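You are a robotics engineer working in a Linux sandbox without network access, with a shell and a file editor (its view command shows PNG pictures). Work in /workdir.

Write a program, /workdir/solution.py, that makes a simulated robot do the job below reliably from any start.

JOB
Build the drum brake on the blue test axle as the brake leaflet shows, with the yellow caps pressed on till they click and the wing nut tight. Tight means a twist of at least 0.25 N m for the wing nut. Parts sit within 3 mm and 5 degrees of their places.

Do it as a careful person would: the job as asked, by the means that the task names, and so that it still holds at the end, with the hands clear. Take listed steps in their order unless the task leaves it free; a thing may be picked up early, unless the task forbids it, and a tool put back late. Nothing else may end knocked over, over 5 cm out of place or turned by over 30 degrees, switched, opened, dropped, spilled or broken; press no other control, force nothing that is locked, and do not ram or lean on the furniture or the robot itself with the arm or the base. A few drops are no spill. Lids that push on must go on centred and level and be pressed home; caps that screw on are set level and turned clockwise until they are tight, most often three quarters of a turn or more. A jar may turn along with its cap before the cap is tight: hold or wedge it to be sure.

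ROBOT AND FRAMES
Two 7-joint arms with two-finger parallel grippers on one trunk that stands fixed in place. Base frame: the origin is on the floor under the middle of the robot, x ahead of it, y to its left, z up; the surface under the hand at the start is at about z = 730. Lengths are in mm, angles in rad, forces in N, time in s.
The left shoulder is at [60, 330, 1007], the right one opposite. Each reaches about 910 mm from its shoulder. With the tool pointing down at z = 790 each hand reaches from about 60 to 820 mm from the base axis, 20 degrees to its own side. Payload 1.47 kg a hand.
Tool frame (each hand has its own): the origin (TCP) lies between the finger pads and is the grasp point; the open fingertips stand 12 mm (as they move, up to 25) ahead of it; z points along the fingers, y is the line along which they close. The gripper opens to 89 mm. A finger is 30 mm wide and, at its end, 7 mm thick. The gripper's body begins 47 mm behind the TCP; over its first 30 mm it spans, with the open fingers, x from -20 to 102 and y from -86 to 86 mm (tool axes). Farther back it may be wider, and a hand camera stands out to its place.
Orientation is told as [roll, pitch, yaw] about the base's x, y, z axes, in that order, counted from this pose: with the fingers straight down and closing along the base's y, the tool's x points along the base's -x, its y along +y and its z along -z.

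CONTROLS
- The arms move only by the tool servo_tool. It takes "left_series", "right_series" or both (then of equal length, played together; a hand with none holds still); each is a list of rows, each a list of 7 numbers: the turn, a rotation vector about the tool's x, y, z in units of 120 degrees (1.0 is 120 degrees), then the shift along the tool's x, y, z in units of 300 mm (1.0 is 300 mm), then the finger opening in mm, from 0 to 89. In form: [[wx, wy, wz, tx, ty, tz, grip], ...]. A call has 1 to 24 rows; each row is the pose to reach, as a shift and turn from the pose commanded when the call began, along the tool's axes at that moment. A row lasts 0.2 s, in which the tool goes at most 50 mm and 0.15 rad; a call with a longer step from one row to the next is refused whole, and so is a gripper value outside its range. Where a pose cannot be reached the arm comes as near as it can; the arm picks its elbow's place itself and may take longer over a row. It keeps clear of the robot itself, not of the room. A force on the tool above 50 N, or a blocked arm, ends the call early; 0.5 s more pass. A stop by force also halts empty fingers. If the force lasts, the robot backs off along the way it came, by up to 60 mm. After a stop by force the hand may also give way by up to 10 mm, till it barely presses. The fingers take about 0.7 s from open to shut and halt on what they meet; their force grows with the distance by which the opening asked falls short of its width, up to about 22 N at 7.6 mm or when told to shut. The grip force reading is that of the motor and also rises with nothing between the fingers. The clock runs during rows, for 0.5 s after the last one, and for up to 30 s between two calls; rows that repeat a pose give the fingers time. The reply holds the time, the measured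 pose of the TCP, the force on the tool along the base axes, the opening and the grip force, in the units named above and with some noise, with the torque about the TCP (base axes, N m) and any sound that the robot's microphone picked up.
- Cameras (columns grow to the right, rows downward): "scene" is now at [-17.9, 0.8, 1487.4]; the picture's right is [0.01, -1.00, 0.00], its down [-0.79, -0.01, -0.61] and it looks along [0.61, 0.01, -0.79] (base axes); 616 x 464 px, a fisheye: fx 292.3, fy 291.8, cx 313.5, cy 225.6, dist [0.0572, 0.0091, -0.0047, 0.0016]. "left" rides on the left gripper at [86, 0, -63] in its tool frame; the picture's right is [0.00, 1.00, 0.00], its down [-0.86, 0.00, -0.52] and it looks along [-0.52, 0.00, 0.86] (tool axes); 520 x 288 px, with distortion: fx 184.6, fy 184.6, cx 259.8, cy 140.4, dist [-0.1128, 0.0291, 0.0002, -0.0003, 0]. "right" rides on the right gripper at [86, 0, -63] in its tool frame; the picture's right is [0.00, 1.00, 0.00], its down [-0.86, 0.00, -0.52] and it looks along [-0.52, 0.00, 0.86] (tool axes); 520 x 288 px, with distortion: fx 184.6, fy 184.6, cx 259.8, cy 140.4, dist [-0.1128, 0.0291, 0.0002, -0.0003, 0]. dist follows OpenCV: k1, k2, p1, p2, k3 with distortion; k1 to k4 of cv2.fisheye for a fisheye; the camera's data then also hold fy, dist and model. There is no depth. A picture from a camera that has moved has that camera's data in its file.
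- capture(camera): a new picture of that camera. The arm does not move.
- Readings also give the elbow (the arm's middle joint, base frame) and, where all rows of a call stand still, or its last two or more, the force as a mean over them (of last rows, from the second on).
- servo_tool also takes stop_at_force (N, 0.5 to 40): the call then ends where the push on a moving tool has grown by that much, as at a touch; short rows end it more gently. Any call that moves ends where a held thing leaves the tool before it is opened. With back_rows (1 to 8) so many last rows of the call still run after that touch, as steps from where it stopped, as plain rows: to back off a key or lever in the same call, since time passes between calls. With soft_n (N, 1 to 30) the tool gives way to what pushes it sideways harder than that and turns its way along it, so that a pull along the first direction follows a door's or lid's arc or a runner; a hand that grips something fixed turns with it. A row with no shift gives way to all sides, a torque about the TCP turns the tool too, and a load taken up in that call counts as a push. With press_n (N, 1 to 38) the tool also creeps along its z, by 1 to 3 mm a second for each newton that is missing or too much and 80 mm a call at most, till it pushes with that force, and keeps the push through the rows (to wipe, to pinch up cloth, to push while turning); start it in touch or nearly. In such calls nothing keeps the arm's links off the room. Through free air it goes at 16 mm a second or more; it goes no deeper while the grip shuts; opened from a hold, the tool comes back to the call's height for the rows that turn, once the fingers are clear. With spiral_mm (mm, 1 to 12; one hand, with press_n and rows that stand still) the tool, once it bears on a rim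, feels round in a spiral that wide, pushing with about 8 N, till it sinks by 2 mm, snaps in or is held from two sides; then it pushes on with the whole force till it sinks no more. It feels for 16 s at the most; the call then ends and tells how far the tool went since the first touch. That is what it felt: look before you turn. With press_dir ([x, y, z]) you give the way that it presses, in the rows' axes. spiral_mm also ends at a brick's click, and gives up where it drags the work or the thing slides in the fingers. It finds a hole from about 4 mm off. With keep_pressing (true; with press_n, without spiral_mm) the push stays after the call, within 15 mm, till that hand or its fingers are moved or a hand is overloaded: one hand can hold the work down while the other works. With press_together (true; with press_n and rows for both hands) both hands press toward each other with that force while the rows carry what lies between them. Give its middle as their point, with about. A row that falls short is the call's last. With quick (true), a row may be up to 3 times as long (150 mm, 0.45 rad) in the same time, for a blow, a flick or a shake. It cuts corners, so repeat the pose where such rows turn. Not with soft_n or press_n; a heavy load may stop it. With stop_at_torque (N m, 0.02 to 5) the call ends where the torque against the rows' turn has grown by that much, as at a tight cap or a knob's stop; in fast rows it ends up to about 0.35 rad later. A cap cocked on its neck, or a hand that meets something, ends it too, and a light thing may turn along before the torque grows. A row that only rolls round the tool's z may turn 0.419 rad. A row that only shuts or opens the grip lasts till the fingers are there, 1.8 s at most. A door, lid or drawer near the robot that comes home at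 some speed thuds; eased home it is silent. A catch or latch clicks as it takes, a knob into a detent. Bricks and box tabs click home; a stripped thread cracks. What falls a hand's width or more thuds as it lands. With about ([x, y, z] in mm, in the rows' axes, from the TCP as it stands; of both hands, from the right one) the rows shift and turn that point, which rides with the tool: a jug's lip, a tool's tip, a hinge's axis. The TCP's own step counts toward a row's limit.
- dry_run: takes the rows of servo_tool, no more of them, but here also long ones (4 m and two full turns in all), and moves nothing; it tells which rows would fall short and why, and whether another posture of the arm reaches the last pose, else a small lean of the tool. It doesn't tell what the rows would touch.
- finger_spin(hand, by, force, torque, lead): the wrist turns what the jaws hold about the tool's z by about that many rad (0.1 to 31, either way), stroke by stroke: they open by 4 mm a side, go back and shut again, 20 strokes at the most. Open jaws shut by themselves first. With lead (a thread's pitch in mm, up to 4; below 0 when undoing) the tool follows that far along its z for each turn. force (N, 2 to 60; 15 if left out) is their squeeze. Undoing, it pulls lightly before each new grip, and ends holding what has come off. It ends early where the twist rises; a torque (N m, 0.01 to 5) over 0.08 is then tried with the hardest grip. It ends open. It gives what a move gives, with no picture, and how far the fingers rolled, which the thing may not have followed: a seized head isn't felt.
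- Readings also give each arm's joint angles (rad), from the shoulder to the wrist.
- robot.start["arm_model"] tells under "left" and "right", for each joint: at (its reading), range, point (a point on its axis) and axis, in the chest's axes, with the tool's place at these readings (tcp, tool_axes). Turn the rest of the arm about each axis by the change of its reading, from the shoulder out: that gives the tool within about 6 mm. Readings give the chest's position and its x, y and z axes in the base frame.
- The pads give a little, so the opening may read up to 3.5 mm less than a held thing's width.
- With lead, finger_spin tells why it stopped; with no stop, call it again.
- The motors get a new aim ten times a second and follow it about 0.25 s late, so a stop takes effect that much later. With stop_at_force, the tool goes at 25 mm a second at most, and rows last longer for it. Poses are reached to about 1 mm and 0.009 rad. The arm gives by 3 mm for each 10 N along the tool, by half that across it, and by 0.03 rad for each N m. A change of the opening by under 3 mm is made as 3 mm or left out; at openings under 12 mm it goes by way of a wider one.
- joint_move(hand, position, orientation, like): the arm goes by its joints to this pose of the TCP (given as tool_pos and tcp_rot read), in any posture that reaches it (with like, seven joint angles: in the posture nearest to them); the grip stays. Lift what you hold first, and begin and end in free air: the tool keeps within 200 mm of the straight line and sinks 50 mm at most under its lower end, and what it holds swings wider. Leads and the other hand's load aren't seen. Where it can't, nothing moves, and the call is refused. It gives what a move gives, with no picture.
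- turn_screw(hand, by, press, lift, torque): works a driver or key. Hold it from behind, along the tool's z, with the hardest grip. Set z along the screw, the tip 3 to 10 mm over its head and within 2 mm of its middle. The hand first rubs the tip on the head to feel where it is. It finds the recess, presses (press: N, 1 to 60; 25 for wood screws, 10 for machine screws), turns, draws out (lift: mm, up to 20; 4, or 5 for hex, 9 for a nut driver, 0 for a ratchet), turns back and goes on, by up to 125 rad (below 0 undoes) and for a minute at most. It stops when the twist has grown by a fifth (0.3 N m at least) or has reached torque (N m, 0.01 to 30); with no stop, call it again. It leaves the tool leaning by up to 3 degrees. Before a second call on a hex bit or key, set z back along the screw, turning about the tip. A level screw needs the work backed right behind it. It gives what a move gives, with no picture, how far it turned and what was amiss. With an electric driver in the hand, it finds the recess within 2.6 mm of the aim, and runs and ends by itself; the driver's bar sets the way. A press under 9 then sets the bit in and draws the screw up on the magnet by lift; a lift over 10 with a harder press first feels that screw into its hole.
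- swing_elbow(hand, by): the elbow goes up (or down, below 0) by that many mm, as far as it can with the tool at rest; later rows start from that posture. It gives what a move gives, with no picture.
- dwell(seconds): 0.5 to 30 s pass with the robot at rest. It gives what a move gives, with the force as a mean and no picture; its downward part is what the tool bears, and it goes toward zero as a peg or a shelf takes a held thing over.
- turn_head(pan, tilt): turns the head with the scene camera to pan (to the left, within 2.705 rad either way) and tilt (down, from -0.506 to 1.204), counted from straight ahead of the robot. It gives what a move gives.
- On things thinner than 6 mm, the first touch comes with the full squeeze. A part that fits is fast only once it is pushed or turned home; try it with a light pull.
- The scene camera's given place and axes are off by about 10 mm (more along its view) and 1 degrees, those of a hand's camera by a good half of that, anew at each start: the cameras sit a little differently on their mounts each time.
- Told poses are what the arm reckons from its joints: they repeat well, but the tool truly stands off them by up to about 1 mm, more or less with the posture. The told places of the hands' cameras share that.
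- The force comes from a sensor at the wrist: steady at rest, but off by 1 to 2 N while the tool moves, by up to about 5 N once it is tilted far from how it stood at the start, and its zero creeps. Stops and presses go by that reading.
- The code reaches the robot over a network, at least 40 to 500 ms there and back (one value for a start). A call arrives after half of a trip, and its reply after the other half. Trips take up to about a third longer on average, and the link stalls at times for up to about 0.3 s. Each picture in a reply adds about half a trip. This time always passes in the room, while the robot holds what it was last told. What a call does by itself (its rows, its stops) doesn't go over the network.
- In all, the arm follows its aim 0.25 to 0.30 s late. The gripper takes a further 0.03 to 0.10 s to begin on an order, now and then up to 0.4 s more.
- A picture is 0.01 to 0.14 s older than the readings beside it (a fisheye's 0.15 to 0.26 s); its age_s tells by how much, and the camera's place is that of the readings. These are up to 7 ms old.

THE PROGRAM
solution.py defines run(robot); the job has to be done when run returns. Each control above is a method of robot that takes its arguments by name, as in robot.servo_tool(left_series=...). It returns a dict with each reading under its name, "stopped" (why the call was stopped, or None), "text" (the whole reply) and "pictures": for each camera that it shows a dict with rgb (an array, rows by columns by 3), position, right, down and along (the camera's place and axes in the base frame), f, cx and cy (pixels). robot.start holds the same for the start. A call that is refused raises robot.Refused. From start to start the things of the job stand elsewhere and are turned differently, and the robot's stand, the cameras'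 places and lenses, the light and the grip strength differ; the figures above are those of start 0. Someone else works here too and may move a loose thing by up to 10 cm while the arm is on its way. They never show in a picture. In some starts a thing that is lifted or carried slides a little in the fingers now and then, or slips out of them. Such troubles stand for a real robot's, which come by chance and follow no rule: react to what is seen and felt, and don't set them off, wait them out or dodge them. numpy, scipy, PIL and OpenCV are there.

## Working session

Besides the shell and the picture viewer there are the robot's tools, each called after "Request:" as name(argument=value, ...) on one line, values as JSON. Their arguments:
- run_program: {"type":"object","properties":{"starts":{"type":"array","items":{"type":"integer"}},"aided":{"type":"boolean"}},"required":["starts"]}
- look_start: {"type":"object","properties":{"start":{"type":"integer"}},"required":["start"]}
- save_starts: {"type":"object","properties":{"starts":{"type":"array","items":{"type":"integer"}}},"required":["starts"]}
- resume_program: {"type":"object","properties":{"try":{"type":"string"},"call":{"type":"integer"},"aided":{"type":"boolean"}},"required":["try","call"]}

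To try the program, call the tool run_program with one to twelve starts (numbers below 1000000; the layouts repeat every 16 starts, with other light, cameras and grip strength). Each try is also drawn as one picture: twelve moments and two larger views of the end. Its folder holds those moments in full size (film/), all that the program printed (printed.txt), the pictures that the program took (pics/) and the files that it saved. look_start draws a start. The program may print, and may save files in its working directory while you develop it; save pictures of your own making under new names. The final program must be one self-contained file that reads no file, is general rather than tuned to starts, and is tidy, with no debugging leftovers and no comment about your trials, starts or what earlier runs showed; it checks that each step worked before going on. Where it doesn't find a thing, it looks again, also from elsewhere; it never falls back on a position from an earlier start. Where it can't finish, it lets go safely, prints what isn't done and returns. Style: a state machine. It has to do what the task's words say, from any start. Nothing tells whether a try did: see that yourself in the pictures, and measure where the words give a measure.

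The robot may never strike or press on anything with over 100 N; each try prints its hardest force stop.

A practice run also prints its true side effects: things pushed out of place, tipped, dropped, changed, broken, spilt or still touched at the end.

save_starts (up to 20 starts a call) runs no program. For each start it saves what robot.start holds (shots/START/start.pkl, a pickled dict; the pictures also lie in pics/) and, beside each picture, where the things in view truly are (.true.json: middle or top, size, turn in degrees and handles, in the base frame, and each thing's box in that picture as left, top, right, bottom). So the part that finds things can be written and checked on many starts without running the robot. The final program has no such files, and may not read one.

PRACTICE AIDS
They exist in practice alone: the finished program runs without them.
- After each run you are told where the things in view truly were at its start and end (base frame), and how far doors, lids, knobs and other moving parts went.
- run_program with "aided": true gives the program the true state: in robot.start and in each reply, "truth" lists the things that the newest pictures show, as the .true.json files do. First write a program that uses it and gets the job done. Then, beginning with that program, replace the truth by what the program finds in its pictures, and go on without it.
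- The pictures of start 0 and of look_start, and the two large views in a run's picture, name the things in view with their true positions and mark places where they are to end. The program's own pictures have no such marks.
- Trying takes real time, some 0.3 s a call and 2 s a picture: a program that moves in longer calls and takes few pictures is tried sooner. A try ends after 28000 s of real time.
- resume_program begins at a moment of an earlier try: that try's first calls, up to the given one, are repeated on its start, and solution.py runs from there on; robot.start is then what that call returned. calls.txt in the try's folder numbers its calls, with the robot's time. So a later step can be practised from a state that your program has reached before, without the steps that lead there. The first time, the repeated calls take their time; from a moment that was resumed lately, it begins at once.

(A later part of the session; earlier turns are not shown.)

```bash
            return 2 * least if least <= step.lean and (grasp.plain or step.lean > 0.01) else None

        def finish(hand, grasp):
            wrist, choices = hand.wrist_turn(self.part.T @ grasp.tool), []
            for twin in twins:
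                tool = seat @ twin @ grasp.tool
                strain, turned = self.strain(hand, tool), hand.wrist_turn(tool)
                if strain is not None and lean(tool) <= step.lean + 0.01:
                    if step.name != 'nut':
                        choices.append((strain + 0.12 * abs(turned - wrist), twin, tool))
                    elif abs(turned - rad(272)) < rad(20) and all(hand.slack(tool @ pose(R=rz(a))) > 0 for a in (1.5, 3, 4)):
                        choices.append((strain + abs(turned - rad(272)), twin, tool))
            for cost, twin, tool in sorted(choices, key=lambda choice: choice[0])[:8]:
                for spare, margin, extra in ((10, 2, 0), (6, 0.8, 0.4)):
                    release = min(WIDE, grasp.width + spare)
                    fall = max(0, rise(tool, hand_boxes(grasp.width, release, margin), self.obstacles))
                    if fall <= step.fall:
                        yield cost + extra + 0.15 * fall, twin, None, fall, release

        return self.best(worth, finish)

    def to_table(self, spots):
        """A plan that sets the part down on a free spot, as nearly upright as the arm can manage, or None."""
        kind, R = self.kind, self.part.T[:3, :3]
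        downs = {tuple(np.round(twin @ -rest[2], 2) + 0.0) for rest in kind.rests for twin in kind.twins}
        targets = []
        for down in map(unit, map(np.array, downs)):
            swing = turn_vector(resting(R @ down))
            angle, awry = np.linalg.norm(swing), min(math.acos(np.clip(-(flip @ down)[2], -1, 1)) for flip in kind.flips)
            for short in (0, 0.2, 0.4, 0.6):
                if short <= min(angle, kind.topple) and angle - short < rad(100):
                    turned = turn(unit(swing) * (angle - short)) @ R
                    targets.append((3 * awry + 1.5 * short + 0.3 * angle, turned, kind.depth(turned)))
        targets = sorted(targets, key=lambda target: target[0])[:12]

        def options(grasp):
            for cost, turned, depth in targets:
                axes = turned @ grasp.tool[:3, :3]
                if axes[2, 2] < -0.46:
                    tip = (turned[2] @ (grasp.tool[:3, 3] - kind.shape.middle) + fingertip(grasp.width) * axes[2, 2]
                           - 15 * abs(axes[2, 0]) - (grasp.width / 2 + 11) * abs(axes[2, 1]))
                    fall = max(0, 0.5 - tip - depth)
                    if fall < 1 + 12 * kind.topple:
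                        yield cost + 0.2 * fall + math.acos(max(-1, min(1, -axes[2, 2]))), turned, depth

        def worth(grasp):
            return min((option[0] for option in options(grasp)), default=None)

        def finish(hand, grasp):
            wrist, least, choices = hand.wrist_turn(self.part.T @ grasp.tool), worth(grasp), []
            for cost, turned, depth in sorted(options(grasp), key=lambda option: option[0])[:2]:
                for extra, spot in spots:
                    for yaw in np.radians(np.arange(0, 360, 30)):
                        goal = pose(spot + depth * UP - rz(yaw) @ turned @ kind.shape.middle, rz(yaw) @ turned)
                        strain = self.strain(hand, goal @ grasp.tool)
                        if strain is not None:
                            choices.append((cost - least + extra + strain + 0.15 * abs(hand.wrist_turn(goal @ grasp.tool) - wrist), goal))
            release = min(WIDE, grasp.width + 10)
            for cost, goal in sorted(choices, key=lambda choice: choice[0])[:10]:
                boxes = hand_boxes(grasp.width, release, 0)
                fall = max(0, rise(goal @ grasp.tool, boxes, self.obstacles[:0]))
                if fall < 2 + 12 * kind.topple and rise(goal @ grasp.tool, grown(boxes, 5), self.obstacles, TABLE - 99) <= fall:
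                    yield cost, np.eye(4), goal, fall, release
                    return

        return self.best(worth, finish)
E
python3 - <<'E'
s=open('/workdir/dev/p20_parts.py').read()
s=s.replace('''    bites tell how far past that middle the fingertips may go, the best first."""

    def __init__(self, name, spins, flips, downs, grips, bites):
''','''    bites tell how far past that middle the fingertips may go, the best first.  Let go within the angle
    topple of a resting pose, it falls into it."""

    def __init__(self, name, spins, flips, downs, grips, bites, topple):
        self.topple = topple
''')
for a,b in (("27.6), (3, 1.5))","27.6), (3, 1.5), 0.6)"),("19.4)], (6, 3))","19.4)], (6, 3), 0)"),("(2, 4))","(2, 4), 0.4)"),("(2,)),","(2,), 0),"),("(2.3, 1.05))","(2.3, 1.05), 0.6)"),("14.6), (3, 1.5))","14.6), (3, 1.5), 0.6)"),("(0, 4, -5))","(2, 5), 0.4)"),("18), (4,))","18), (4,), 0.6)"),("(2.2, 0.95))","(2.2, 0.95), 0.6)"),("48.6)], (3, 1.5))","48.6)], (3, 1.5), 0.6)")):
    assert s.count(a)==1,a; s=s.replace(a,b)
s=s.replace("round_grips(13.9, 21.8)","[grip for z in (13.9, 20, 7.8) for grip in round_grips(z, 21.8, 20)]")
open('/workdir/dev/p20_parts.py','w').write(s)
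E
cat > p70_job.py <<'E'


# ---------------------------------------------------------------------------
# The job, as a state machine: each state is a method that returns the next.
# ---------------------------------------------------------------------------

class Part:
    def __init__(self, name):
        self.kind, self.shape = KINDS[name], SHAPES[name]
        self.name, self.T, self.fitted = name, None, False

    @property
    def middle(self):
        return apply(self.T, self.shape.middle)


def swung(T, side, angle):
    """A shoe's pose after it has swung outward round its anchor pin."""
    return T @ pose(anchor(side)) @ pose(R=rz(side * angle)) @ pose(-anchor(side))


SHOES = {'leading shoe': 1, 'trailing shoe': -1}
PROBES = [np.zeros(3)] + [rz(2 * PI * k / n + r) @ [r, 0, 0] for r, n in ((0.7, 5), (1.4, 9), (2.1, 12)) for k in range(n)]


class Job:
    def __init__(self, robot):
        self.robot = robot
        self.hands = [Hand(robot, 'left'), Hand(robot, 'right')]
        self.hand = None
        self.parts = [Part(step.name) for step in STEPS]
        self.steps = list(STEPS)
        self.axle = self.board = self.ground = None
        self.part = self.plan = self.seat = self.last_seen = None
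        self.tries = Counter()

    def run(self):
        state = self.find_base
        while state:
            try:
                state = state()
            except Dropped:
                state = self.lose
            except (Snag, self.robot.Refused) as snag:
                print(f'{state.__name__}: {snag}')
                state = self.recover if state not in (self.give_up, self.finish) else None

    def again(self, what, most):
        """Counts a try at something in this step; tells whether it is still allowed."""
        self.tries[what] += 1
        return self.tries[what] <= most

    # What is known of the room.

    @property
    def step(self):
        return self.steps[0]

    def fitted(self, name):
        return next(part for part in self.parts if part.fitted and part.name == name)

    def loose(self):
        return [part for part in self.parts if not part.fitted and part.T is not None]

    def things(self, *without):
        known = [(SHAPES['base'], self.axle), (SHAPES['board'], self.board)]
        known += [(part.shape, part.T) for part in self.parts if part not in without]
        return [(shape, T) for shape, T in known if T is not None]

    def obstacles(self, *without):
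        points = [apply(T, points) for shape, T in self.things(*without) for points in (shape.skin[0], shape.creases[0])]
        return np.vstack(points + [self.ground.clutter if self.ground else np.zeros((0, 3))])

    def move_axle(self, T):
        for part in self.parts:
            if part.fitted:
                part.T = T @ inv(self.axle) @ part.T
        self.axle = T

    def seat_of(self, step):
        if step.carrier == 'axle':
            return self.axle @ pose(step.seat)
        if step.carrier == 'plate':
            return self.fitted('plate').T @ pose(np.subtract(step.seat, STEPS[0].seat))
        ends = [apply(self.fitted(name).T, (34 * side, step.seat[1], 15)) for name, side in SHOES.items()]
        return pose(np.mean(ends, 0), rz(heading(ends[0] - ends[1])))

    def free_spots(self, part):
        """A few places on the table with room for a part and the fingers, each with a cost."""
        ground, taken = self.ground, np.zeros(self.ground.clear.shape, bool)
        cells = np.rint((self.obstacles(part)[:, :2] - ground.low) / ground.CELL).astype(int)
        taken[tuple(np.clip(cells, 0, np.array(taken.shape) - 1).T)] = True
        room = np.minimum(ndimage.distance_transform_edt(~taken) * ground.CELL, ground.clear - 25) - part.shape.radius
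        to_axle = np.linalg.norm(ground.xy - self.axle[:2, 3], axis=2)
        reach = np.min([np.linalg.norm(ground.xy - hand.shoulder[:2], axis=2) for hand in self.hands], 0)
        costs = (0.003 * (to_axle + np.linalg.norm(ground.xy - part.middle[:2], axis=2)) + 0.05 * np.maximum(0, 38 - room)
                 + 0.02 * np.maximum(0, reach - 620) + 0.02 * np.maximum(0, 290 - ground.xy[..., 0]))
        costs[(room < 8) | (to_axle < 100 + part.shape.radius)] = np.inf
        spots = []
        while len(spots) < 5 and np.isfinite(costs.min()):
            xy = ground.xy.reshape(-1, 2)[costs.argmin()]
            spots.append((costs.min(), np.r_[xy, TABLE]))
            costs[np.linalg.norm(ground.xy - xy, axis=2) < 90] = np.inf
        return spots

    # Looking.

    def park(self, hand):
        if np.linalg.norm(hand.at[:3, 3] - hand.home[:3, 3]) > 20 and not hand.reach(hand.home, self.obstacles()):
            hand.move(hand.clear_of(shifted(hand.aim, UP * max(0, 960 - hand.aim[2, 3])), self.obstacles(), 20))
            hand.relax()

    def use(self, hand):
        for other in self.hands:
            if other is not hand:
                self.park(other)
        self.hand = hand
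        return hand

    def hand_near(self, point):
        return self.use(min(self.hands, key=lambda hand: max(480, np.linalg.norm(point[:2] - hand.shoulder[:2]))
                            - 40 * (hand is self.hand)))

    def look_round(self, target, distance, count=3, slant=0.42):
        """Pictures of a point from several sides."""
        hand, obstacles, pictures = self.hand_near(target), self.obstacles(), []
        hand.opening = WIDE
        first = yaw_of(hand.aim[:3, :3]) + 0.5 * self.tries['look']
        sides = sorted((first + 2 * PI * k / count for k in range(count)),
                       key=lambda side: (side - heading(target - hand.shoulder)) % (2 * PI))
        for side in sides if hand.present_turn() < PI else sides[::-1]:
            stances = [(abs(off) + 1.5 * abs(lean - slant) + 0.5 * abs(STEEP + way * lean), side + off + PI * (way > 0), STEEP + way * lean)
                       for off in np.radians(np.arange(-90, 91, 15)) for lean in np.arange(0.1, 0.95, 0.16) for way in (-1, 1)]
            pictures.append(hand.view(target, distance, obstacles, stances) or hand.view(target, distance + 50, obstacles, stances))
        return list(filter(None, pictures))

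    def look_down(self, hand, targets):
        stances = [(abs(lean) * 5 + 0.7 * abs(math.sin(yaw)), yaw, STEEP + lean)
                   for yaw in np.radians(np.arange(0, 360, 15)) for lean in (-0.42, -0.21, 0, 0.21, 0.42, 0.63)]
        self.use(hand).opening = WIDE
        return list(filter(None, (hand.view(target, 250, self.obstacles(), stances) for target in targets)))

    def look_over_table(self, hand):
        shift = (0, 45, -45)[self.tries['survey'] % 3]
        grid = [(x, y) for x, row in ((-160, (70, 210, 340)), (0, (340, 210, 70)), (170, (70, 210, 340))) for y in row]
        grid.append((270, 330))
        return self.look_down(hand, [np.r_[self.axle[:2, 3] + [x - abs(shift) / 2, hand.sign * (y + shift) - 15], TABLE + 10]
                                     for x, y in grid])

    def recognise(self, pictures, low, high):
        """Finds the missing parts in a stretch of the table, after checking those believed to be there."""
        for part in self.loose():
            views = best_views(pictures, part.middle, 4)
            if len(views) > 1 and (low < part.middle[:2]).all() and (part.middle[:2] < high).all():
                others = self.things(part)
                T = fit(part.shape, part.T, views, [2, 2, 1, 0.01, 0.01, 0.05], others)
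                if edge_match(part.shape, T, views, others)[0] < 0.4:
                    part.T = None
        for smallest in (60, 0, 0):
            missing = [part for part in self.parts if part.T is None and part.shape.radius > smallest]
            if not missing:
                continue
            finder, finds, before = Finder(pictures, self.things(), self.ground), [], len(missing)
            for cloud, family in finder.clouds(low, high):
                finds += finder.explain(cloud, [kind for kind in KINDS.values() if kind.tone in family
                                                and any(part.kind is kind for part in missing)])[:1]
            for find in sorted(finds, key=lambda find: -find.score):
                part = next((part for part in missing if part.kind is find.kind), None)
                if part and find.convincing:
                    part.T = find.T
                    missing.remove(part)
            if len(missing) == before and not smallest:
                break

    # The states.

    def find_base(self):
        if not self.again('base', 4):
            return self.give_up
        for hand in self.hands:
            self.park(hand)
        if self.tries['base'] > 1:
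            self.robot.turn_head(pan=(0, 0.35, -0.35)[self.tries['base'] % 3], tilt=0.9)
        patches = blue_patches(Picture(self.robot.capture(camera='scene')['pictures']['scene']))
        if not patches:
            return self.find_base
        self.axle = patches[0][0]
        return self.survey

    def survey(self):
        """Calibrates both cameras on the base, then maps the table and finds the parts."""
        pictures = []
        for hand in self.hands:
            self.use(hand)
            target, views = self.axle[:3, 3] + 35 * UP, []
            for wrist, pitch, distance in ((40, -15, 200), (90, 5, 170), (135, 30, 190), (180, 10, 165),
                                           (250, -10, 190), (310, 15, 170))[::hand.sign]:
                stances = [(abs(tip) / 10 + abs(off) / 15, heading(target - hand.shoulder) + rad(wrist + off), rad(pitch + tip))
                           for tip in range(-40, 41, 10) for off in range(-30, 31, 15)]
                views += filter(None, [hand.view(target, distance, self.obstacles(), stances)])
            axle = calibrate(hand, views, self.axle[:3, 3]) if views else None
            if axle is None:
                return self.find_base
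            self.axle = axle
            views += self.look_over_table(hand)
            self.axle = fit(SHAPES['base'], axle, best_views(views, axle[:3, 3], 12), LEVEL * [3, 3, 1, 1, 1, 0.03],
                            reaches=(3, 2, 2, 1.5, 1.2, 1.2), calibrate=hand)
            pictures += views
        self.ground = Ground(pictures, self.axle)
        self.board = find_board(self.ground, pictures, self.things())
        self.recognise(pictures, self.axle[:2, 3] - [310, 500], self.axle[:2, 3] + [370, 450])
        self.tries.clear()
        return self.choose

    def in_the_way(self, part):
        """Whether a loose part lies where the plate is to go."""
        points = apply(inv(self.axle) @ part.T, part.shape.skin[0])[:, :2]
        return (self.step.name == 'plate' != part.name
                and min(np.linalg.norm(points, axis=1).min() - 66, np.linalg.norm(points - TORQUE_PIN[:2], axis=1).min() - 10) < 14)

    def choose(self):
        if not self.steps:
            return self.finish
        if not self.again('choose', 30):
            return self.give_up
        due = [part for part in self.loose() if part.name == self.step.name]
        due = [part for part in self.loose() if self.in_the_way(part)] or due
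        if not due:
            return self.search
        self.part = min(due, key=lambda part: np.linalg.norm(part.middle - self.axle[:3, 3]))
        return self.inspect

    def search(self):
        """Looks for missing parts where one was last seen, then over the whole table."""
        self.tries['look'] += 1
        if self.last_seen is not None:
            near, self.last_seen = np.r_[self.last_seen[:2], TABLE + 20], None
            self.recognise(self.look_round(near, 235, 4, 0.3), near[:2] - 135, near[:2] + 135)
            return self.choose
        if not self.again('survey', 3):
            return self.give_up
        pictures = self.look_round(self.axle[:3, 3] + 40 * UP, 180, 4)
        for hand in sorted(self.hands, key=lambda hand: hand is not self.hand):
            pictures += self.look_over_table(hand)
        self.recognise(pictures, self.axle[:2, 3] - [310, 500], self.axle[:2, 3] + [370, 450])
        return self.choose

    def inspect(self):
        """Makes sure from close by how the part lies."""
        part = self.part
        views = self.look_round(part.middle, 125 + part.shape.radius)
        find = Finder(views, self.things(part), self.ground).near(part.kind, part.T) if views else None
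        if not find or not find.convincing:
            self.last_seen, part.T = part.middle, None
            return self.search
        part.T = find.T
        return self.decide

    def decide(self):
        part, hands = self.part, [(hand, 0.25 * (hand is not self.hand)) for hand in self.hands]
        if not self.again('decide', 40):
            return self.give_up
        planner = Planner(part, hands, self.obstacles(part))
        self.plan = None if self.in_the_way(part) else planner.to_seat(self.step, self.seat_of(self.step))
        if self.plan:
            return self.measure_seat
        self.plan = planner.to_table(self.free_spots(part))
        if self.plan:
            return self.pick
        self.tries['look'] += 1
        for hand in self.hands:
            hand.refused.clear()
        return self.inspect if self.again('no grasp', 3) else self.give_up

    def measure_seat(self):
        hand, plan, step = self.use(self.plan.hand), self.plan, self.step
        hand.opening = WIDE
        seat = self.seat_of(step)
        work = shifted(seat @ plan.twin @ plan.grasp.tool, plan.fall * UP)
        target = apply(self.axle, np.array(step.seat) * [0.5, 0.6, 0] + [0, 0, 55])
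        views = hand.sight(work, target, 165, self.obstacles())
        self.move_axle(fit(SHAPES['base'], self.axle, views, [1.5, 1.5, 0.7, 1e-4, 1e-4, 0.004], self.things()[1:]))
        if step.carrier != 'axle':
            plate = self.fitted('plate')
            plate.T = fit(plate.shape, plate.T, views, [0.15, 0.15, 0.02, 1e-4, 1e-4, 0.003], self.things(plate), (1.5, 1.2))
        if step.carrier == 'shoes':
            for name in SHOES:
                self.measure_shoe(self.fitted(name), views)
        self.seat = self.seat_of(step)
        return self.pick

    def measure_shoe(self, shoe, views):
        """Finds how far a fitted shoe stands swung out."""
        side, others = SHOES[shoe.name], self.things(shoe)
        home = self.fitted('plate').T @ pose(5 * UP)
        T = max((swung(home, side, angle) for angle in np.radians(np.arange(-1.5, 7, 0.75))),
                key=lambda T: edge_match(shoe.shape, T, views, others)[0])
        shoe.T = fit(shoe.shape, T, views, [0.1, 0.1, 0.02, 1e-4, 1e-4, 0.01], others, (1.5, 1.2, 1.2), T @ pose(anchor(side)))

    def pick(self):
        hand, part, plan = self.use(self.plan.hand), self.part, self.plan
        hand.opening = WIDE
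        views = hand.sight(part.T @ plan.grasp.tool, part.middle, 125 + 0.6 * part.shape.radius, self.obstacles())
        others, give = self.things(part), 1e-4 if abs(part.T[2, 2]) > 0.9999 else 0.03
        T = fit(part.shape, part.T, views, [2, 2, 0.8, give, give, 0.04], others, (4, 3, 2, 1.5, 1.2, 1.2))
        if edge_match(part.shape, T, views, others)[0] < 0.4 or part.kind.apart(T, part.T) > 5:
            return self.choose
        part.T, tool = T, T @ plan.grasp.tool
        hand.opening = plan.opening
        hand.go(hand.clear_of(tool, self.obstacles(), 15), self.obstacles())
        hand.settle(hand.aim)
        if hand.lower(tool[2, 3] + 6, 4.5, 6):
            raise Snag('the fingers met something')
        hand.settle(shifted(tool, 6 * UP))
        if hand.lower(tool[2, 3], 1.5, 5) and hand.at[2, 3] > tool[2, 3] + 1.2:
            raise Snag('the fingers met something')
        grasp = inv(hand.at) @ T
        hand.set_fingers(0)
        if not -3.8 < hand.width - plan.grasp.width < 2.5:
            raise Snag(f'the fingers stopped at {hand.width} mm')
        if part.name in ('cam', 'link', *SHOES):
            grasp = pose(apply(grasp, plan.grasp.centre), plan.grasp.tool[:3, :3].T) @ pose(-plan.grasp.centre)
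        hand.load, hand.load_width = part, hand.width
        hand.grasp = shifted(grasp, [0, -apply(grasp, plan.grasp.centre)[1], 0])
        part.T = None
        return self.insert if plan.goal is None else self.set_down

    def carry(self, T):
        """Brings the held part to above a pose; gives the tool's pose for it."""
        hand, obstacles = self.hand, self.obstacles()
        tool = T @ inv(hand.grasp)
        hand.go(hand.clear_of(tool, obstacles, 9), obstacles)
        return tool

    def let_go(self, opening):
        hand, part = self.hand, self.hand.load
        part.T, hand.load = hand.at @ hand.grasp, None
        hand.set_fingers(opening)
        hand.move_by(4 * UP, 4.0)
        hand.move(hand.clear_of(hand.aim, self.obstacles(), 15), 20.0)

    def set_down(self):
        hand, plan = self.hand, self.plan
        tool = self.carry(plan.goal)
        if hand.lower(tool[2, 3] + plan.fall - 2.5, 1.0, 3.5):
            hand.move_by(0.6 * UP)
        self.let_go(plan.release)
        return self.inspect if self.part.name == self.step.name else self.choose

    def insert(self):
        hand, step, plan, side = self.hand, self.step, self.plan, SHOES.get(self.part.name)
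        tool = self.seat @ plan.twin @ inv(hand.grasp)
        entry = self.carry(swung(self.seat, side, 0.025) if side else self.seat @ plan.twin)
        if step.catches:
            self.thread(entry, step.catches[0])
        else:
            hand.move(shifted(tool, (plan.fall + 4) * UP), 10.0)
            hand.settle(shifted(tool, (plan.fall + 0.3) * UP))
        for catch in step.catches[1:]:
            self.slide(tool[2, 3] + catch + 2.5, 4.0)
            self.slide(tool[2, 3] + catch - 4, 1.0)
        if side:
            hand.move(hand.aim @ inv(entry) @ tool, 1.0, rest=1)
        if step.name == 'nut':
            return self.fasten
        if step.name == 'cap':
            self.press(tool[2, 3])
        elif step.catches:
            self.slide(tool[2, 3] + plan.fall + 2.5, 4.0)
            if hand.lower(tool[2, 3] + (plan.fall if plan.fall > 0.5 else -1.5), 1.0, 5):
                hand.move_by(0.7 * UP)
        self.let_go(plan.release)
        self.part.T = self.seat @ plan.twin
        return self.check

    def thread(self, tool, catch):
        """Gets the held part onto its pin, feeling round for it if it lands on top."""
        hand, top = self.hand, tool[2, 3] + catch
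        if hand.lower(top + 4, 4.5, 6):
            raise Snag('the part met something')
        for offset in PROBES:
            hand.settle(shifted(tool, offset + (catch + 2) * UP))
            if not hand.lower(top - 4.5, 0.8, 3.5) or hand.at[2, 3] < top - 2:
                return
            hand.move_by(3 * UP)
        raise Snag('the part does not go on')

    def slide(self, z, step):
        """Lowers the part along its pin, giving way to what pushes it sideways."""
        hand = self.hand
        for _ in range(4):
            if not hand.lower(z, step, 7) or hand.at[2, 3] < z + 0.7:
                return
            hand.move_by(2 * UP + np.clip(0.12 * hand.push * [1, 1, 0], -0.6, 0.6))
        raise Snag('the part sticks')

    def press(self, z):
        hand = self.hand
        for force in (17, 26):
            hand.heard = ''
            hand.lower(z - 0.33 * force, 0.8, force)
            if 'snap' in hand.heard or 'click' in hand.heard:
                break
        hand.move_by(UP * np.clip(0.3 * hand.push[2], 0, 8), 2.0, rest=1)

    def fasten(self):
        """Runs the wing nut down in half turns, then tightens it."""
        hand, start = self.hand, self.seat @ self.plan.twin @ inv(self.hand.grasp)
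        centre = hand.at[:3, 3].copy()
        self.part.T, hand.load = self.seat, None
        for stroke in range(20):
            sunk = min(0.9 * stroke, 10.5)
            grip = pose([*centre[:2], start[2, 3] - sunk], start[:3, :3])
            if stroke:
                hand.set_fingers(60)
                hand.play([grip @ pose(R=rz(PI - PI * k / 9)) for k in range(1, 10)])
                hand.settle(grip)
                hand.set_fingers(0)
            if hand.play([hand.aim @ pose([0, 0, 0.9 * k / 12], rz(PI * k / 12)) for k in range(1, 13)], stop_at_torque=0.13):
                break
        else:
            raise Snag('the nut does not get tight')
        for _ in range(14):
            if hand.wrench[2] > 0.45:
                break
            hand.play([hand.aim @ pose(R=rz(rad(2.5 * k))) for k in (1, 2, 2)])
        print(f'wing nut tightened to {hand.wrench[2]:.2f} N m')
        self.part.T = hand.at @ hand.grasp
        hand.set_fingers(60)
        hand.move(hand.clear_of(hand.aim, self.obstacles(), 20), 20.0)
        return self.check

    def check(self):
        """Looks whether the part sits where it should."""
        part = self.part
        views = self.look_round(part.middle, 135 + 0.6 * part.shape.radius, slant=0.32)
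        self.move_axle(fit(SHAPES['base'], self.axle, views, [1.5, 1.5, 0.3, 1e-4, 1e-4, 0.004], self.things()[1:]))
        seat = self.seat_of(self.step) @ self.plan.twin
        find = Finder(views, self.things(part), self.ground).near(part.kind, seat)
        print(f'check {part.name}: score {find.score:.0f} match {find.match:.2f} off {part.kind.apart(find.T, seat):.1f}',
              untwist(inv(seat) @ find.T).round(2))
        part.T, part.fitted = self.seat_of(self.step), True
        if part.name == 'plate':
            part.T = fit(part.shape, part.T, views, [0.3, 0.3, 0.02, 1e-4, 1e-4, 0.01], self.things(part), (2, 1.5, 1.2))
        if part.name in SHOES:
            self.measure_shoe(part, views)
        print(f'{part.name} fitted', untwist(inv(self.seat_of(self.step)) @ part.T).round(3))
        self.steps.pop(0)
        self.tries.clear()
        for hand in self.hands:
            hand.refused.clear()
        return self.choose

    def lose(self):
        hand = self.hand
        print(f'the {hand.load.name} slipped out')
        self.last_seen, hand.load = hand.at[:3, 3], None
        hand.move_by(UP * max(10, TABLE + 150 - hand.aim[2, 3]), 20.0)
        return self.search

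    def recover(self):
        """Backs off after a snag, and puts down what the hand holds."""
        hand = self.hand
        if not self.again('snag', 12) or self.ground is None:
            return self.give_up
        if hand.load:
            return self.give_up
        hand.set_fingers(min(WIDE, max(hand.opening, hand.width + 8)))
        hand.move(hand.clear_of(shifted(hand.aim, 10 * UP), self.obstacles(), 15), 15.0)
        return self.choose

    def give_up(self):
        print('not done:', ', '.join(step.name for step in self.steps))
        return self.finish

    def finish(self):
        for hand in self.hands:
            self.park(hand)


def run(robot):
    Job(robot).run()
E
python3 - <<'E'
import re
s=open('/workdir/dev/p10_geom.py').read()
s=s.replace("from collections import namedtuple","from collections import Counter, namedtuple")
open('/workdir/dev/p10_geom.py','w').write(s)
s=open('/workdir/dev/p40_find.py').read()
s=s.replace("Find = namedtuple('Find', 'score match kind T')\n",'''class Find(namedtuple('Find', 'score match kind T')):
    @property
    def convincing(self):
        return self.match > 0.42 and self.score > 12 * self.kind.shape.radius
''')
s=s.replace('''    def explain(self''','''    def near(self, kind, T):
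        """The best pose for a part that is believed to lie about so."""
        middle, finds = apply(T, kind.shape.middle), [self.refine(kind, T, self.pictures)]
        if kind.shape.radius < 50 or finds[0].match < 0.55:
            finds.append(self.search(kind, middle - 7, middle + 7, kind.rests, self.pictures))
        return max(filter(None, finds), key=lambda find: find.score)

    def explain(self''')
open('/workdir/dev/p40_find.py','w').write(s)
s=open('/workdir/dev/p50_hand.py').read()
s=s.replace("        self.heard = str(reply.get('heard') or '')\n","        self.heard += str(reply.get('heard') or '')\n")
s=s.replace("        self.refused = []\n","        self.refused, self.heard, self.idle = [], '', np.zeros((2, 3))\n")
s=s.replace('''    def look(self):''','''    @property
    def push(self):
        """The force on the tool, beyond what it bore when it last stood in free air."""
        return self.force - self.idle[0]

    @property
    def wrench(self):
        return self.torque - self.idle[1]

    def look(self):''')
s=s.replace('''            self.move(T, step, rest=2)

    def lower''','''            self.move(T, step, rest=2)
        self.idle = np.array([self.force, self.torque])

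    def relax(self):
        """Goes home by the joints, which also sorts out an awkward posture."""
        self.note(self.robot.joint_move(hand=self.side, position=self.home[:3, 3].tolist(), like=self.first_joints.tolist(),
                                        orientation=Rotation.from_matrix(self.home[:3, :3] @ DOWN).as_euler('xyz').tolist()))
        self.aim = self.at

    def lower''')
s=s.replace("        self.aim, self.opening = self.at, min(WIDE, self.width)\n","        self.aim, self.opening, self.first_joints = self.at, min(WIDE, self.width), self.joints\n")
open('/workdir/dev/p50_hand.py','w').write(s)
E
cat > x_dev.py <<'E'


# ---- development hooks (not part of the final program)
import pickle as _pk, time as _tm, traceback as _tb
np.set_printoptions(precision=2, suppress=True, linewidth=200)
_LOG = open('trace.txt', 'w'); _N = [0, 0.0]; _PICS = []; _T0 = _tm.process_time()
def _w(*a): print(*a, file=_LOG, flush=True)
def _d(T): return 'None' if T is None else '%s%s' % (T[:3, 3].round(1), np.degrees(Rotation.from_matrix(T[:3, :3]).as_euler('xyz')).round(1))
_print = print
def print(*a):
    _w('   PRINT', *a)
    if not str(a[0]).startswith('check') and 'fitted' not in str(a[0]): _print(*a)
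class _Rob:
    def __init__(s, r): s.r = r; s.Refused = r.Refused; s.start = r.start
    def __getattr__(s, n):
        def f(**k):
            out = getattr(s.r, n)(**k); _N[0] += 1; _N[1] = out.get('t', _N[1])
            if n == 'dry_run' and 'short' in out['text']: _w('     dry:', out['text'][:230])
            if n == 'servo_tool' and (out['stopped'] or out.get('heard') or _N[2:] and _N[2]):
                side = 'left' if 'left_series' in k else 'right'; h = _JOB.hands[side == 'right']
                _w('     #%d' % _N[0], {a: b for a, b in k.items() if 'series' not in a}, len(k[side + '_series']), apply(inv(_JOB.axle), out[side + '_tool_pos']).round(1), 'F', (np.array(out[side + '_wrist_force']) - h.idle[0]).round(1), 'M', (np.array(out[side + '_ft_torque']) - h.idle[1]).round(3) * 1000, 'w', out[side + '_gripper_width'], (out['stopped'] or '')[:40], out.get('heard') or '')
            return out
        return f
_look = Hand.look
def _lk(s):
    p = _look(s); p.number = _N[0]; _PICS.append((_N[0], s.side, s.width)); _w('     pic', _N[0], s.side); return p
Hand.look = _lk
_near = Finder.near
def _nr(s, kind, T):
    f = _near(s, kind, T); _w('     near', kind.name, 'score %.0f match %.2f moved %.1f' % (f.score, f.match, kind.apart(f.T, T)), _d(f.T)); return f
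Finder.near = _nr
_expl = Finder.explain
def _ex(s, cloud, kinds):
    fs = _expl(s, cloud, kinds)
    if fs: _w('     cloud', len(cloud), cloud.mean(0).round(), '; '.join('%s %.0f %.2f' % (f.kind.name, f.score, f.match) for f in fs[:3]), _d(fs[0].T))
    return fs
Finder.explain = _ex
_STATES = []
def _snapshot(j, name):
    return dict(state=name, call=_N[0], axle=j.axle, board=j.board, parts=[(p.name, p.T, p.fitted) for p in j.parts], steps=len(j.steps),
                part=j.parts.index(j.part) if j.part else None, hand=j.hand.side if j.hand else None, last_seen=j.last_seen,
                hands=[(h.mount, h.wood) for h in j.hands])
def _hook(name):
    f = getattr(Job, name)
    def g(s):
        _STATES.append(_snapshot(s, name)); _N[2:] = [name in ('insert', 'fasten', 'set_down')]
        _w('%s #%d t%.0f cpu%.0f' % (name.upper(), _N[0], _N[1], _tm.process_time() - _T0), s.part.name if s.part and name != 'choose' else '')
        out = f(s)
        if name == 'decide' and s.plan:
            p = s.plan; _w('     plan', p.hand.side, 'cost %.2f' % p.cost, 'w', p.grasp.width, 'open', p.opening, p.release, 'fall %.1f' % p.fall, 'tool', _d(p.grasp.tool @ pose(R=DOWN)), 'goal', _d(p.goal))
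        if name == 'measure_seat': _w('     axle', _d(s.axle), 'seat', _d(inv(s.axle) @ s.seat))
        if name == 'pick' and s.hand.load: _w('     held w', s.hand.width, 'grasp err', untwist(s.hand.grasp @ s.plan.grasp.tool).round(2))
        return out
    g.__name__ = name; setattr(Job, name, g)
for _n in 'find_base survey choose search inspect decide measure_seat pick set_down insert fasten check lose recover give_up finish'.split():
    _hook(_n)
def run(robot):
    global _JOB
    _JOB = j = Job(_Rob(robot))
    try: j.run()
    except Exception: _w(_tb.format_exc()); _print(_tb.format_exc()[-900:])
    g = j.ground
    _pk.dump(dict(states=_STATES, pics=_PICS, ground=g and g.__dict__), open('states.pkl', 'wb'))
    _print('left', len(j.steps), 'cpu %.0f' % (_tm.process_time() - _T0))
E
cat > mk.sh <<'E'
cd /workdir/dev; cat p[0-9][0-9]_*.py x_dev.py $1 > ../solution.py; python3 -m py_compile ../solution.py
E
sh mk.sh; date
```

```text
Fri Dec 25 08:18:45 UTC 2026
```

Request:
run_program(starts=[96])

```text
start 96: the program crashed; ended at 0 s after 0 calls; force stops 0; side effects: none; picture: runs/021_start96/film.png
truly, at the start (base frame, mm): backing plate middle [354.0, 282.0, 749.0], turned 97.0 degrees; brake cam middle [375.0, 116.0, 752.0], turned 75.0 degrees; leading shoe middle [314.0, -53.0, 741.0], turned -180.0 degrees; trailing shoe middle [334.0, -175.0, 741.0], turned -5.0 degrees; return spring middle [528.0, 171.0, 735.0], turned 45.0 degrees; return spring middle [452.0, -276.0, 745.0], turned -153.0 degrees; link plate middle [523.0, -154.0, 749.0], turned -91.0 degrees; axle sleeve middle [590.0, 21.0, 744.0], turned 95.0 degrees; brake drum middle [564.0, 301.0, 756.0], turned -96.0 degrees; axle washer middle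 [524.0, -91.0, 749.0], turned -91.0 degrees; pin cap middle [674.0, -294.0, 736.0], turned -129.0 degrees; pin cap middle [376.0, -319.0, 736.0], turned 67.0 degrees; wing nut middle [596.0, -311.0, 744.0], turned 92.0 degrees; brake leaflet middle [769.0, -9.0, 863.0], turned -86.0 degrees; brake parts board middle [523.0, -179.0, 747.0], turned -91.0 degrees
truly, at the end (base frame, mm): backing plate middle [354.0, 282.0, 749.0], turned 97.0 degrees; brake cam middle [375.0, 116.0, 752.0], turned 75.0 degrees; leading shoe middle [314.0, -53.0, 741.0], turned -180.0 degrees; trailing shoe middle [334.0, -175.0, 741.0], turned -5.0 degrees; return spring middle [528.0, 171.0, 735.0], turned 45.0 degrees; return spring middle [452.0, -276.0, 745.0], turned -153.0 degrees; link plate middle [523.0, -154.0, 749.0], turned -91.0 degrees; axle sleeve middle [590.0, 21.0, 744.0], turned 95.0 degrees; brake drum middle [564.0, 301.0, 756.0], turned -96.0 degrees; axle washer middle [524.0, -91.0, 749.0], turned -91.0 degrees; pin cap middle [674.0, -294.0, 736.0], turned -129.0 degrees; pin cap middle [376.0, -319.0, 736.0], turned 67.0 degrees; wing nut middle [596.0, -311.0, 744.0], turned 92.0 degrees; brake leaflet middle [769.0, -9.0, 863.0], turned -86.0 degrees; brake parts board middle [523.0, -179.0, 747.0], turned -91.0 degrees
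Traceback (most recent call last):
  File "solution.py", line 2038, in run
    try: j.run()
         ~~~~~^^
  File "solution.py", line 1537, in run
    state = state()
  File "solution.py", line 2025, in g
    _w('%s #%d t%.0f cpu%.0f' % (name.upper(), _N[0], _N[1], _tm.process_time() - _T0), s.part.name if s.part and name != 'choose' else '')
    ~~^^^^^^^^^^^^^^^^^^^^^^^^^^^^^^^^^^^^^^^^^^^^^^^^^^^^^^^^^^^^^^^^^^^^^^^^^^^^^^^^^^^^^^^^^^^^^^^^^^^^^^^^^^^^^^^^^^^^^^^^^^^^^^^^^^^^^
  File "solution.py", line 1985, in _w
    def _w(*a): print(*a, file=_LOG, flush=True)
                ~~~~~^^^^^^^^^^^^^^^^^^^^^^^^^^^
TypeError: print() got an unexpected keyword argument 'file'

During handling of the above exception, another exception occurred:

Traceback (most recent call last):
  File "solution.py", line 2039, in run
    except Exception: _w(_tb.format_exc()); _print(_tb.format_exc()[-900:])
                      ~~^^^^^^^^^^^^^^^^^^
  File "solution.py", line 1985, in _w
    def _w(*a): print(*a, file=_LOG, flush=True)
                ~~~~~^^^^^^^^^^^^^^^^^^^^^^^^^^^
TypeError: print() got an unexpected keyword argument 'file'
```

```bash
cd /workdir/dev; ls -la; cat mk.sh; cat x_dev.py; wc -l p*.py
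```

```text
total 1552
drwxr-xr-x 2 agent agent    4096 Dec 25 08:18 .
drwxr-xr-x 8 agent agent    4096 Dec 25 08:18 ..
-rw-r--r-- 1 agent agent     361 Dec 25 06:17 P0.json
-rw-r--r-- 1 agent agent     914 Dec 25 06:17 P1.json
-rw-r--r-- 1 agent agent    1803 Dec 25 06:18 P2.json
-rw-r--r-- 1 agent agent    1908 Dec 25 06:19 P3.json
-rw-r--r-- 1 agent agent    2867 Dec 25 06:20 P4.json
-rw-r--r-- 1 agent agent    5605 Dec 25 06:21 P5.json
-rw-r--r-- 1 agent agent    4502 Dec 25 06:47 arm0.py
-rw-r--r-- 1 agent agent    2073 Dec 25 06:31 base.py
-rw-r--r-- 1 agent agent    1713 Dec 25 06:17 c1.py
-rw-r--r-- 1 agent agent    1355 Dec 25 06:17 c2.py
-rw-r--r-- 1 agent agent    1510 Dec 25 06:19 c3.py
-rw-r--r-- 1 agent agent    1616 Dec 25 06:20 c4.py
-rw-r--r-- 1 agent agent    2985 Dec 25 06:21 c5.py
-rw-r--r-- 1 agent agent     899 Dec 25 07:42 cache_020_start128.pkl
-rw-r--r-- 1 agent agent     899 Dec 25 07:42 cache_020_start129.pkl
-rw-r--r-- 1 agent agent     899 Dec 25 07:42 cache_020_start130.pkl
-rw-r--r-- 1 agent agent     899 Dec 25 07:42 cache_020_start131.pkl
-rw-r--r-- 1 agent agent     899 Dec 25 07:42 cache_020_start132.pkl
-rw-r--r-- 1 agent agent     899 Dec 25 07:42 cache_020_start133.pkl
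-rw-r--r-- 1 agent agent     899 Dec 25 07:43 cache_020_start134.pkl
-rw-r--r-- 1 agent agent     899 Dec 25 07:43 cache_020_start135.pkl
-rw-r--r-- 1 agent agent    1075 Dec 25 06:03 cam.py
-rw-r--r-- 1 agent agent     770 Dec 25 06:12 crop.py
-rw-r--r-- 1 agent agent    5551 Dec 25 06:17 devfit.py
-rw-r--r-- 1 agent agent    3654 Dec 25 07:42 dv.py
-rw-r--r-- 1 agent agent     668 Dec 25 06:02 ex1.py
-rw-r--r-- 1 agent agent    1893 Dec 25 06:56 ex10.py
-rw-r--r-- 1 agent agent     633 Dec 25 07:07 ex11.py
-rw-r--r-- 1 agent agent     701 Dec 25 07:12 ex12.py
-rw-r--r-- 1 agent agent     738 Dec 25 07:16 ex13.py
-rw-r--r-- 1 agent agent     685 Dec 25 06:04 ex2.py
-rw-r--r-- 1 agent agent    1172 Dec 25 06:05 ex3.py
-rw-r--r-- 1 agent agent    1638 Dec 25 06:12 ex4.py
-rw-r--r-- 1 agent agent    1091 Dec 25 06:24 ex5.py
-rw-r--r-- 1 agent agent    1207 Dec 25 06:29 ex6.py
-rw-r--r-- 1 agent agent    2362 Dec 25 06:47 ex7.py
-rw-r--r-- 1 agent agent     565 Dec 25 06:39 ex8.py
-rw-r--r-- 1 agent agent     812 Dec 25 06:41 ex9.py
-rw-r--r-- 1 agent agent     105 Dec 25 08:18 mk.sh
-rw-r--r-- 1 agent agent     572 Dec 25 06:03 mont.py
-rw-r--r-- 1 agent agent   12740 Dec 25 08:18 p10_geom.py
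-rw-r--r-- 1 agent agent    9257 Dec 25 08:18 p20_parts.py
-rw-r--r-- 1 agent agent   11300 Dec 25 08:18 p30_camera.py
-rw-r--r-- 1 agent agent    3451 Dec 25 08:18 p35_base.py
-rw-r--r-- 1 agent agent   18108 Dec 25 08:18 p40_find.py
-rw-r--r-- 1 agent agent   12322 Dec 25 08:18 p50_hand.py
-rw-r--r-- 1 agent agent    8722 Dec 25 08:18 p60_plan.py
-rw-r--r-- 1 agent agent   22846 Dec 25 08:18 p70_job.py
-rw-r--r-- 1 agent agent     685 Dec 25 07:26 t1.py
-rw-r--r-- 1 agent agent    1965 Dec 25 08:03 t10.py
-rw-r--r-- 1 agent agent     429 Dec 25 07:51 t11.py
-rw-r--r-- 1 agent agent    1717 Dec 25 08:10 t12.py
-rw-r--r-- 1 agent agent    1182 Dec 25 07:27 t2.py
-rw-r--r-- 1 agent agent     542 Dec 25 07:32 t3.py
-rw-r--r-- 1 agent agent     448 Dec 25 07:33 t4.py
-rw-r--r-- 1 agent agent    1218 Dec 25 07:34 t5.py
-rw-r--r-- 1 agent agent     642 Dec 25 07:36 t6.py
-rw-r--r-- 1 agent agent     693 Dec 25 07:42 t7.py
-rw-r--r-- 1 agent agent    1652 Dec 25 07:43 t8.py
-rw-r--r-- 1 agent agent    1045 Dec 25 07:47 t9.py
-rw-r--r-- 1 agent agent 1222255 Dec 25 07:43 tones.pkl
-rw-r--r-- 1 agent agent    3885 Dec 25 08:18 x_dev.py
-rw-r--r-- 1 agent agent    1754 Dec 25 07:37 x_survey.py
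cd /workdir/dev; cat p[0-9][0-9]_*.py x_dev.py $1 > ../solution.py; python3 -m py_compile ../solution.py


# ---- development hooks (not part of the final program)
import pickle as _pk, time as _tm, traceback as _tb
np.set_printoptions(precision=2, suppress=True, linewidth=200)
_LOG = open('trace.txt', 'w'); _N = [0, 0.0]; _PICS = []; _T0 = _tm.process_time()
def _w(*a): print(*a, file=_LOG, flush=True)
def _d(T): return 'None' if T is None else '%s%s' % (T[:3, 3].round(1), np.degrees(Rotation.from_matrix(T[:3, :3]).as_euler('xyz')).round(1))
_print = print
def print(*a):
    _w('   PRINT', *a)
    if not str(a[0]).startswith('check') and 'fitted' not in str(a[0]): _print(*a)
class _Rob:
    def __init__(s, r): s.r = r; s.Refused = r.Refused; s.start = r.start
    def __getattr__(s, n):
        def f(**k):
            out = getattr(s.r, n)(**k); _N[0] += 1; _N[1] = out.get('t', _N[1])
            if n == 'dry_run' and 'short' in out['text']: _w('     dry:', out['text'][:230])
            if n == 'servo_tool' and (out['stopped'] or out.get('heard') or _N[2:] and _N[2]):
                side = 'left' if 'left_series' in k else 'right'; h = _JOB.hands[side == 'right']
                _w('     #%d' % _N[0], {a: b for a, b in k.items() if 'series' not in a}, len(k[side + '_series']), apply(inv(_JOB.axle), out[side + '_tool_pos']).round(1), 'F', (np.array(out[side + '_wrist_force']) - h.idle[0]).round(1), 'M', (np.array(out[side + '_ft_torque']) - h.idle[1]).round(3) * 1000, 'w', out[side + '_gripper_width'], (out['stopped'] or '')[:40], out.get('heard') or '')
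            return out
        return f
_look = Hand.look
def _lk(s):
    p = _look(s); p.number = _N[0]; _PICS.append((_N[0], s.side, s.width)); _w('     pic', _N[0], s.side); return p
Hand.look = _lk
_near = Finder.near
def _nr(s, kind, T):
    f = _near(s, kind, T); _w('     near', kind.name, 'score %.0f match %.2f moved %.1f' % (f.score, f.match, kind.apart(f.T, T)), _d(f.T)); return f
Finder.near = _nr
_expl = Finder.explain
def _ex(s, cloud, kinds):
    fs = _expl(s, cloud, kinds)
    if fs: _w('     cloud', len(cloud), cloud.mean(0).round(), '; '.join('%s %.0f %.2f' % (f.kind.name, f.score, f.match) for f in fs[:3]), _d(fs[0].T))
    return fs
Finder.explain = _ex
_STATES = []
def _snapshot(j, name):
    return dict(state=name, call=_N[0], axle=j.axle, board=j.board, parts=[(p.name, p.T, p.fitted) for p in j.parts], steps=len(j.steps),
                part=j.parts.index(j.part) if j.part else None, hand=j.hand.side if j.hand else None, last_seen=j.last_seen,
                hands=[(h.mount, h.wood) for h in j.hands])
def _hook(name):
    f = getattr(Job, name)
    def g(s):
        _STATES.append(_snapshot(s, name)); _N[2:] = [name in ('insert', 'fasten', 'set_down')]
        _w('%s #%d t%.0f cpu%.0f' % (name.upper(), _N[0], _N[1], _tm.process_time() - _T0), s.part.name if s.part and name != 'choose' else '')
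        out = f(s)
        if name == 'decide' and s.plan:
            p = s.plan; _w('     plan', p.hand.side, 'cost %.2f' % p.cost, 'w', p.grasp.width, 'open', p.opening, p.release, 'fall %.1f' % p.fall, 'tool', _d(p.grasp.tool @ pose(R=DOWN)), 'goal', _d(p.goal))
        if name == 'measure_seat': _w('     axle', _d(s.axle), 'seat', _d(inv(s.axle) @ s.seat))
        if name == 'pick' and s.hand.load: _w('     held w', s.hand.width, 'grasp err', untwist(s.hand.grasp @ s.plan.grasp.tool).round(2))
        return out
    g.__name__ = name; setattr(Job, name, g)
for _n in 'find_base survey choose search inspect decide measure_seat pick set_down insert fasten check lose recover give_up finish'.split():
    _hook(_n)
def run(robot):
    global _JOB
    _JOB = j = Job(_Rob(robot))
    try: j.run()
    except Exception: _w(_tb.format_exc()); _print(_tb.format_exc()[-900:])
    g = j.ground
    _pk.dump(dict(states=_STATES, pics=_PICS, ground=g and g.__dict__), open('states.pkl', 'wb'))
    _print('left', len(j.steps), 'cpu %.0f' % (_tm.process_time() - _T0))
  313 p10_geom.py
  160 p20_parts.py
  241 p30_camera.py
   64 p35_base.py
  298 p40_find.py
  261 p50_hand.py
  159 p60_plan.py
  482 p70_job.py
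 1978 total
```

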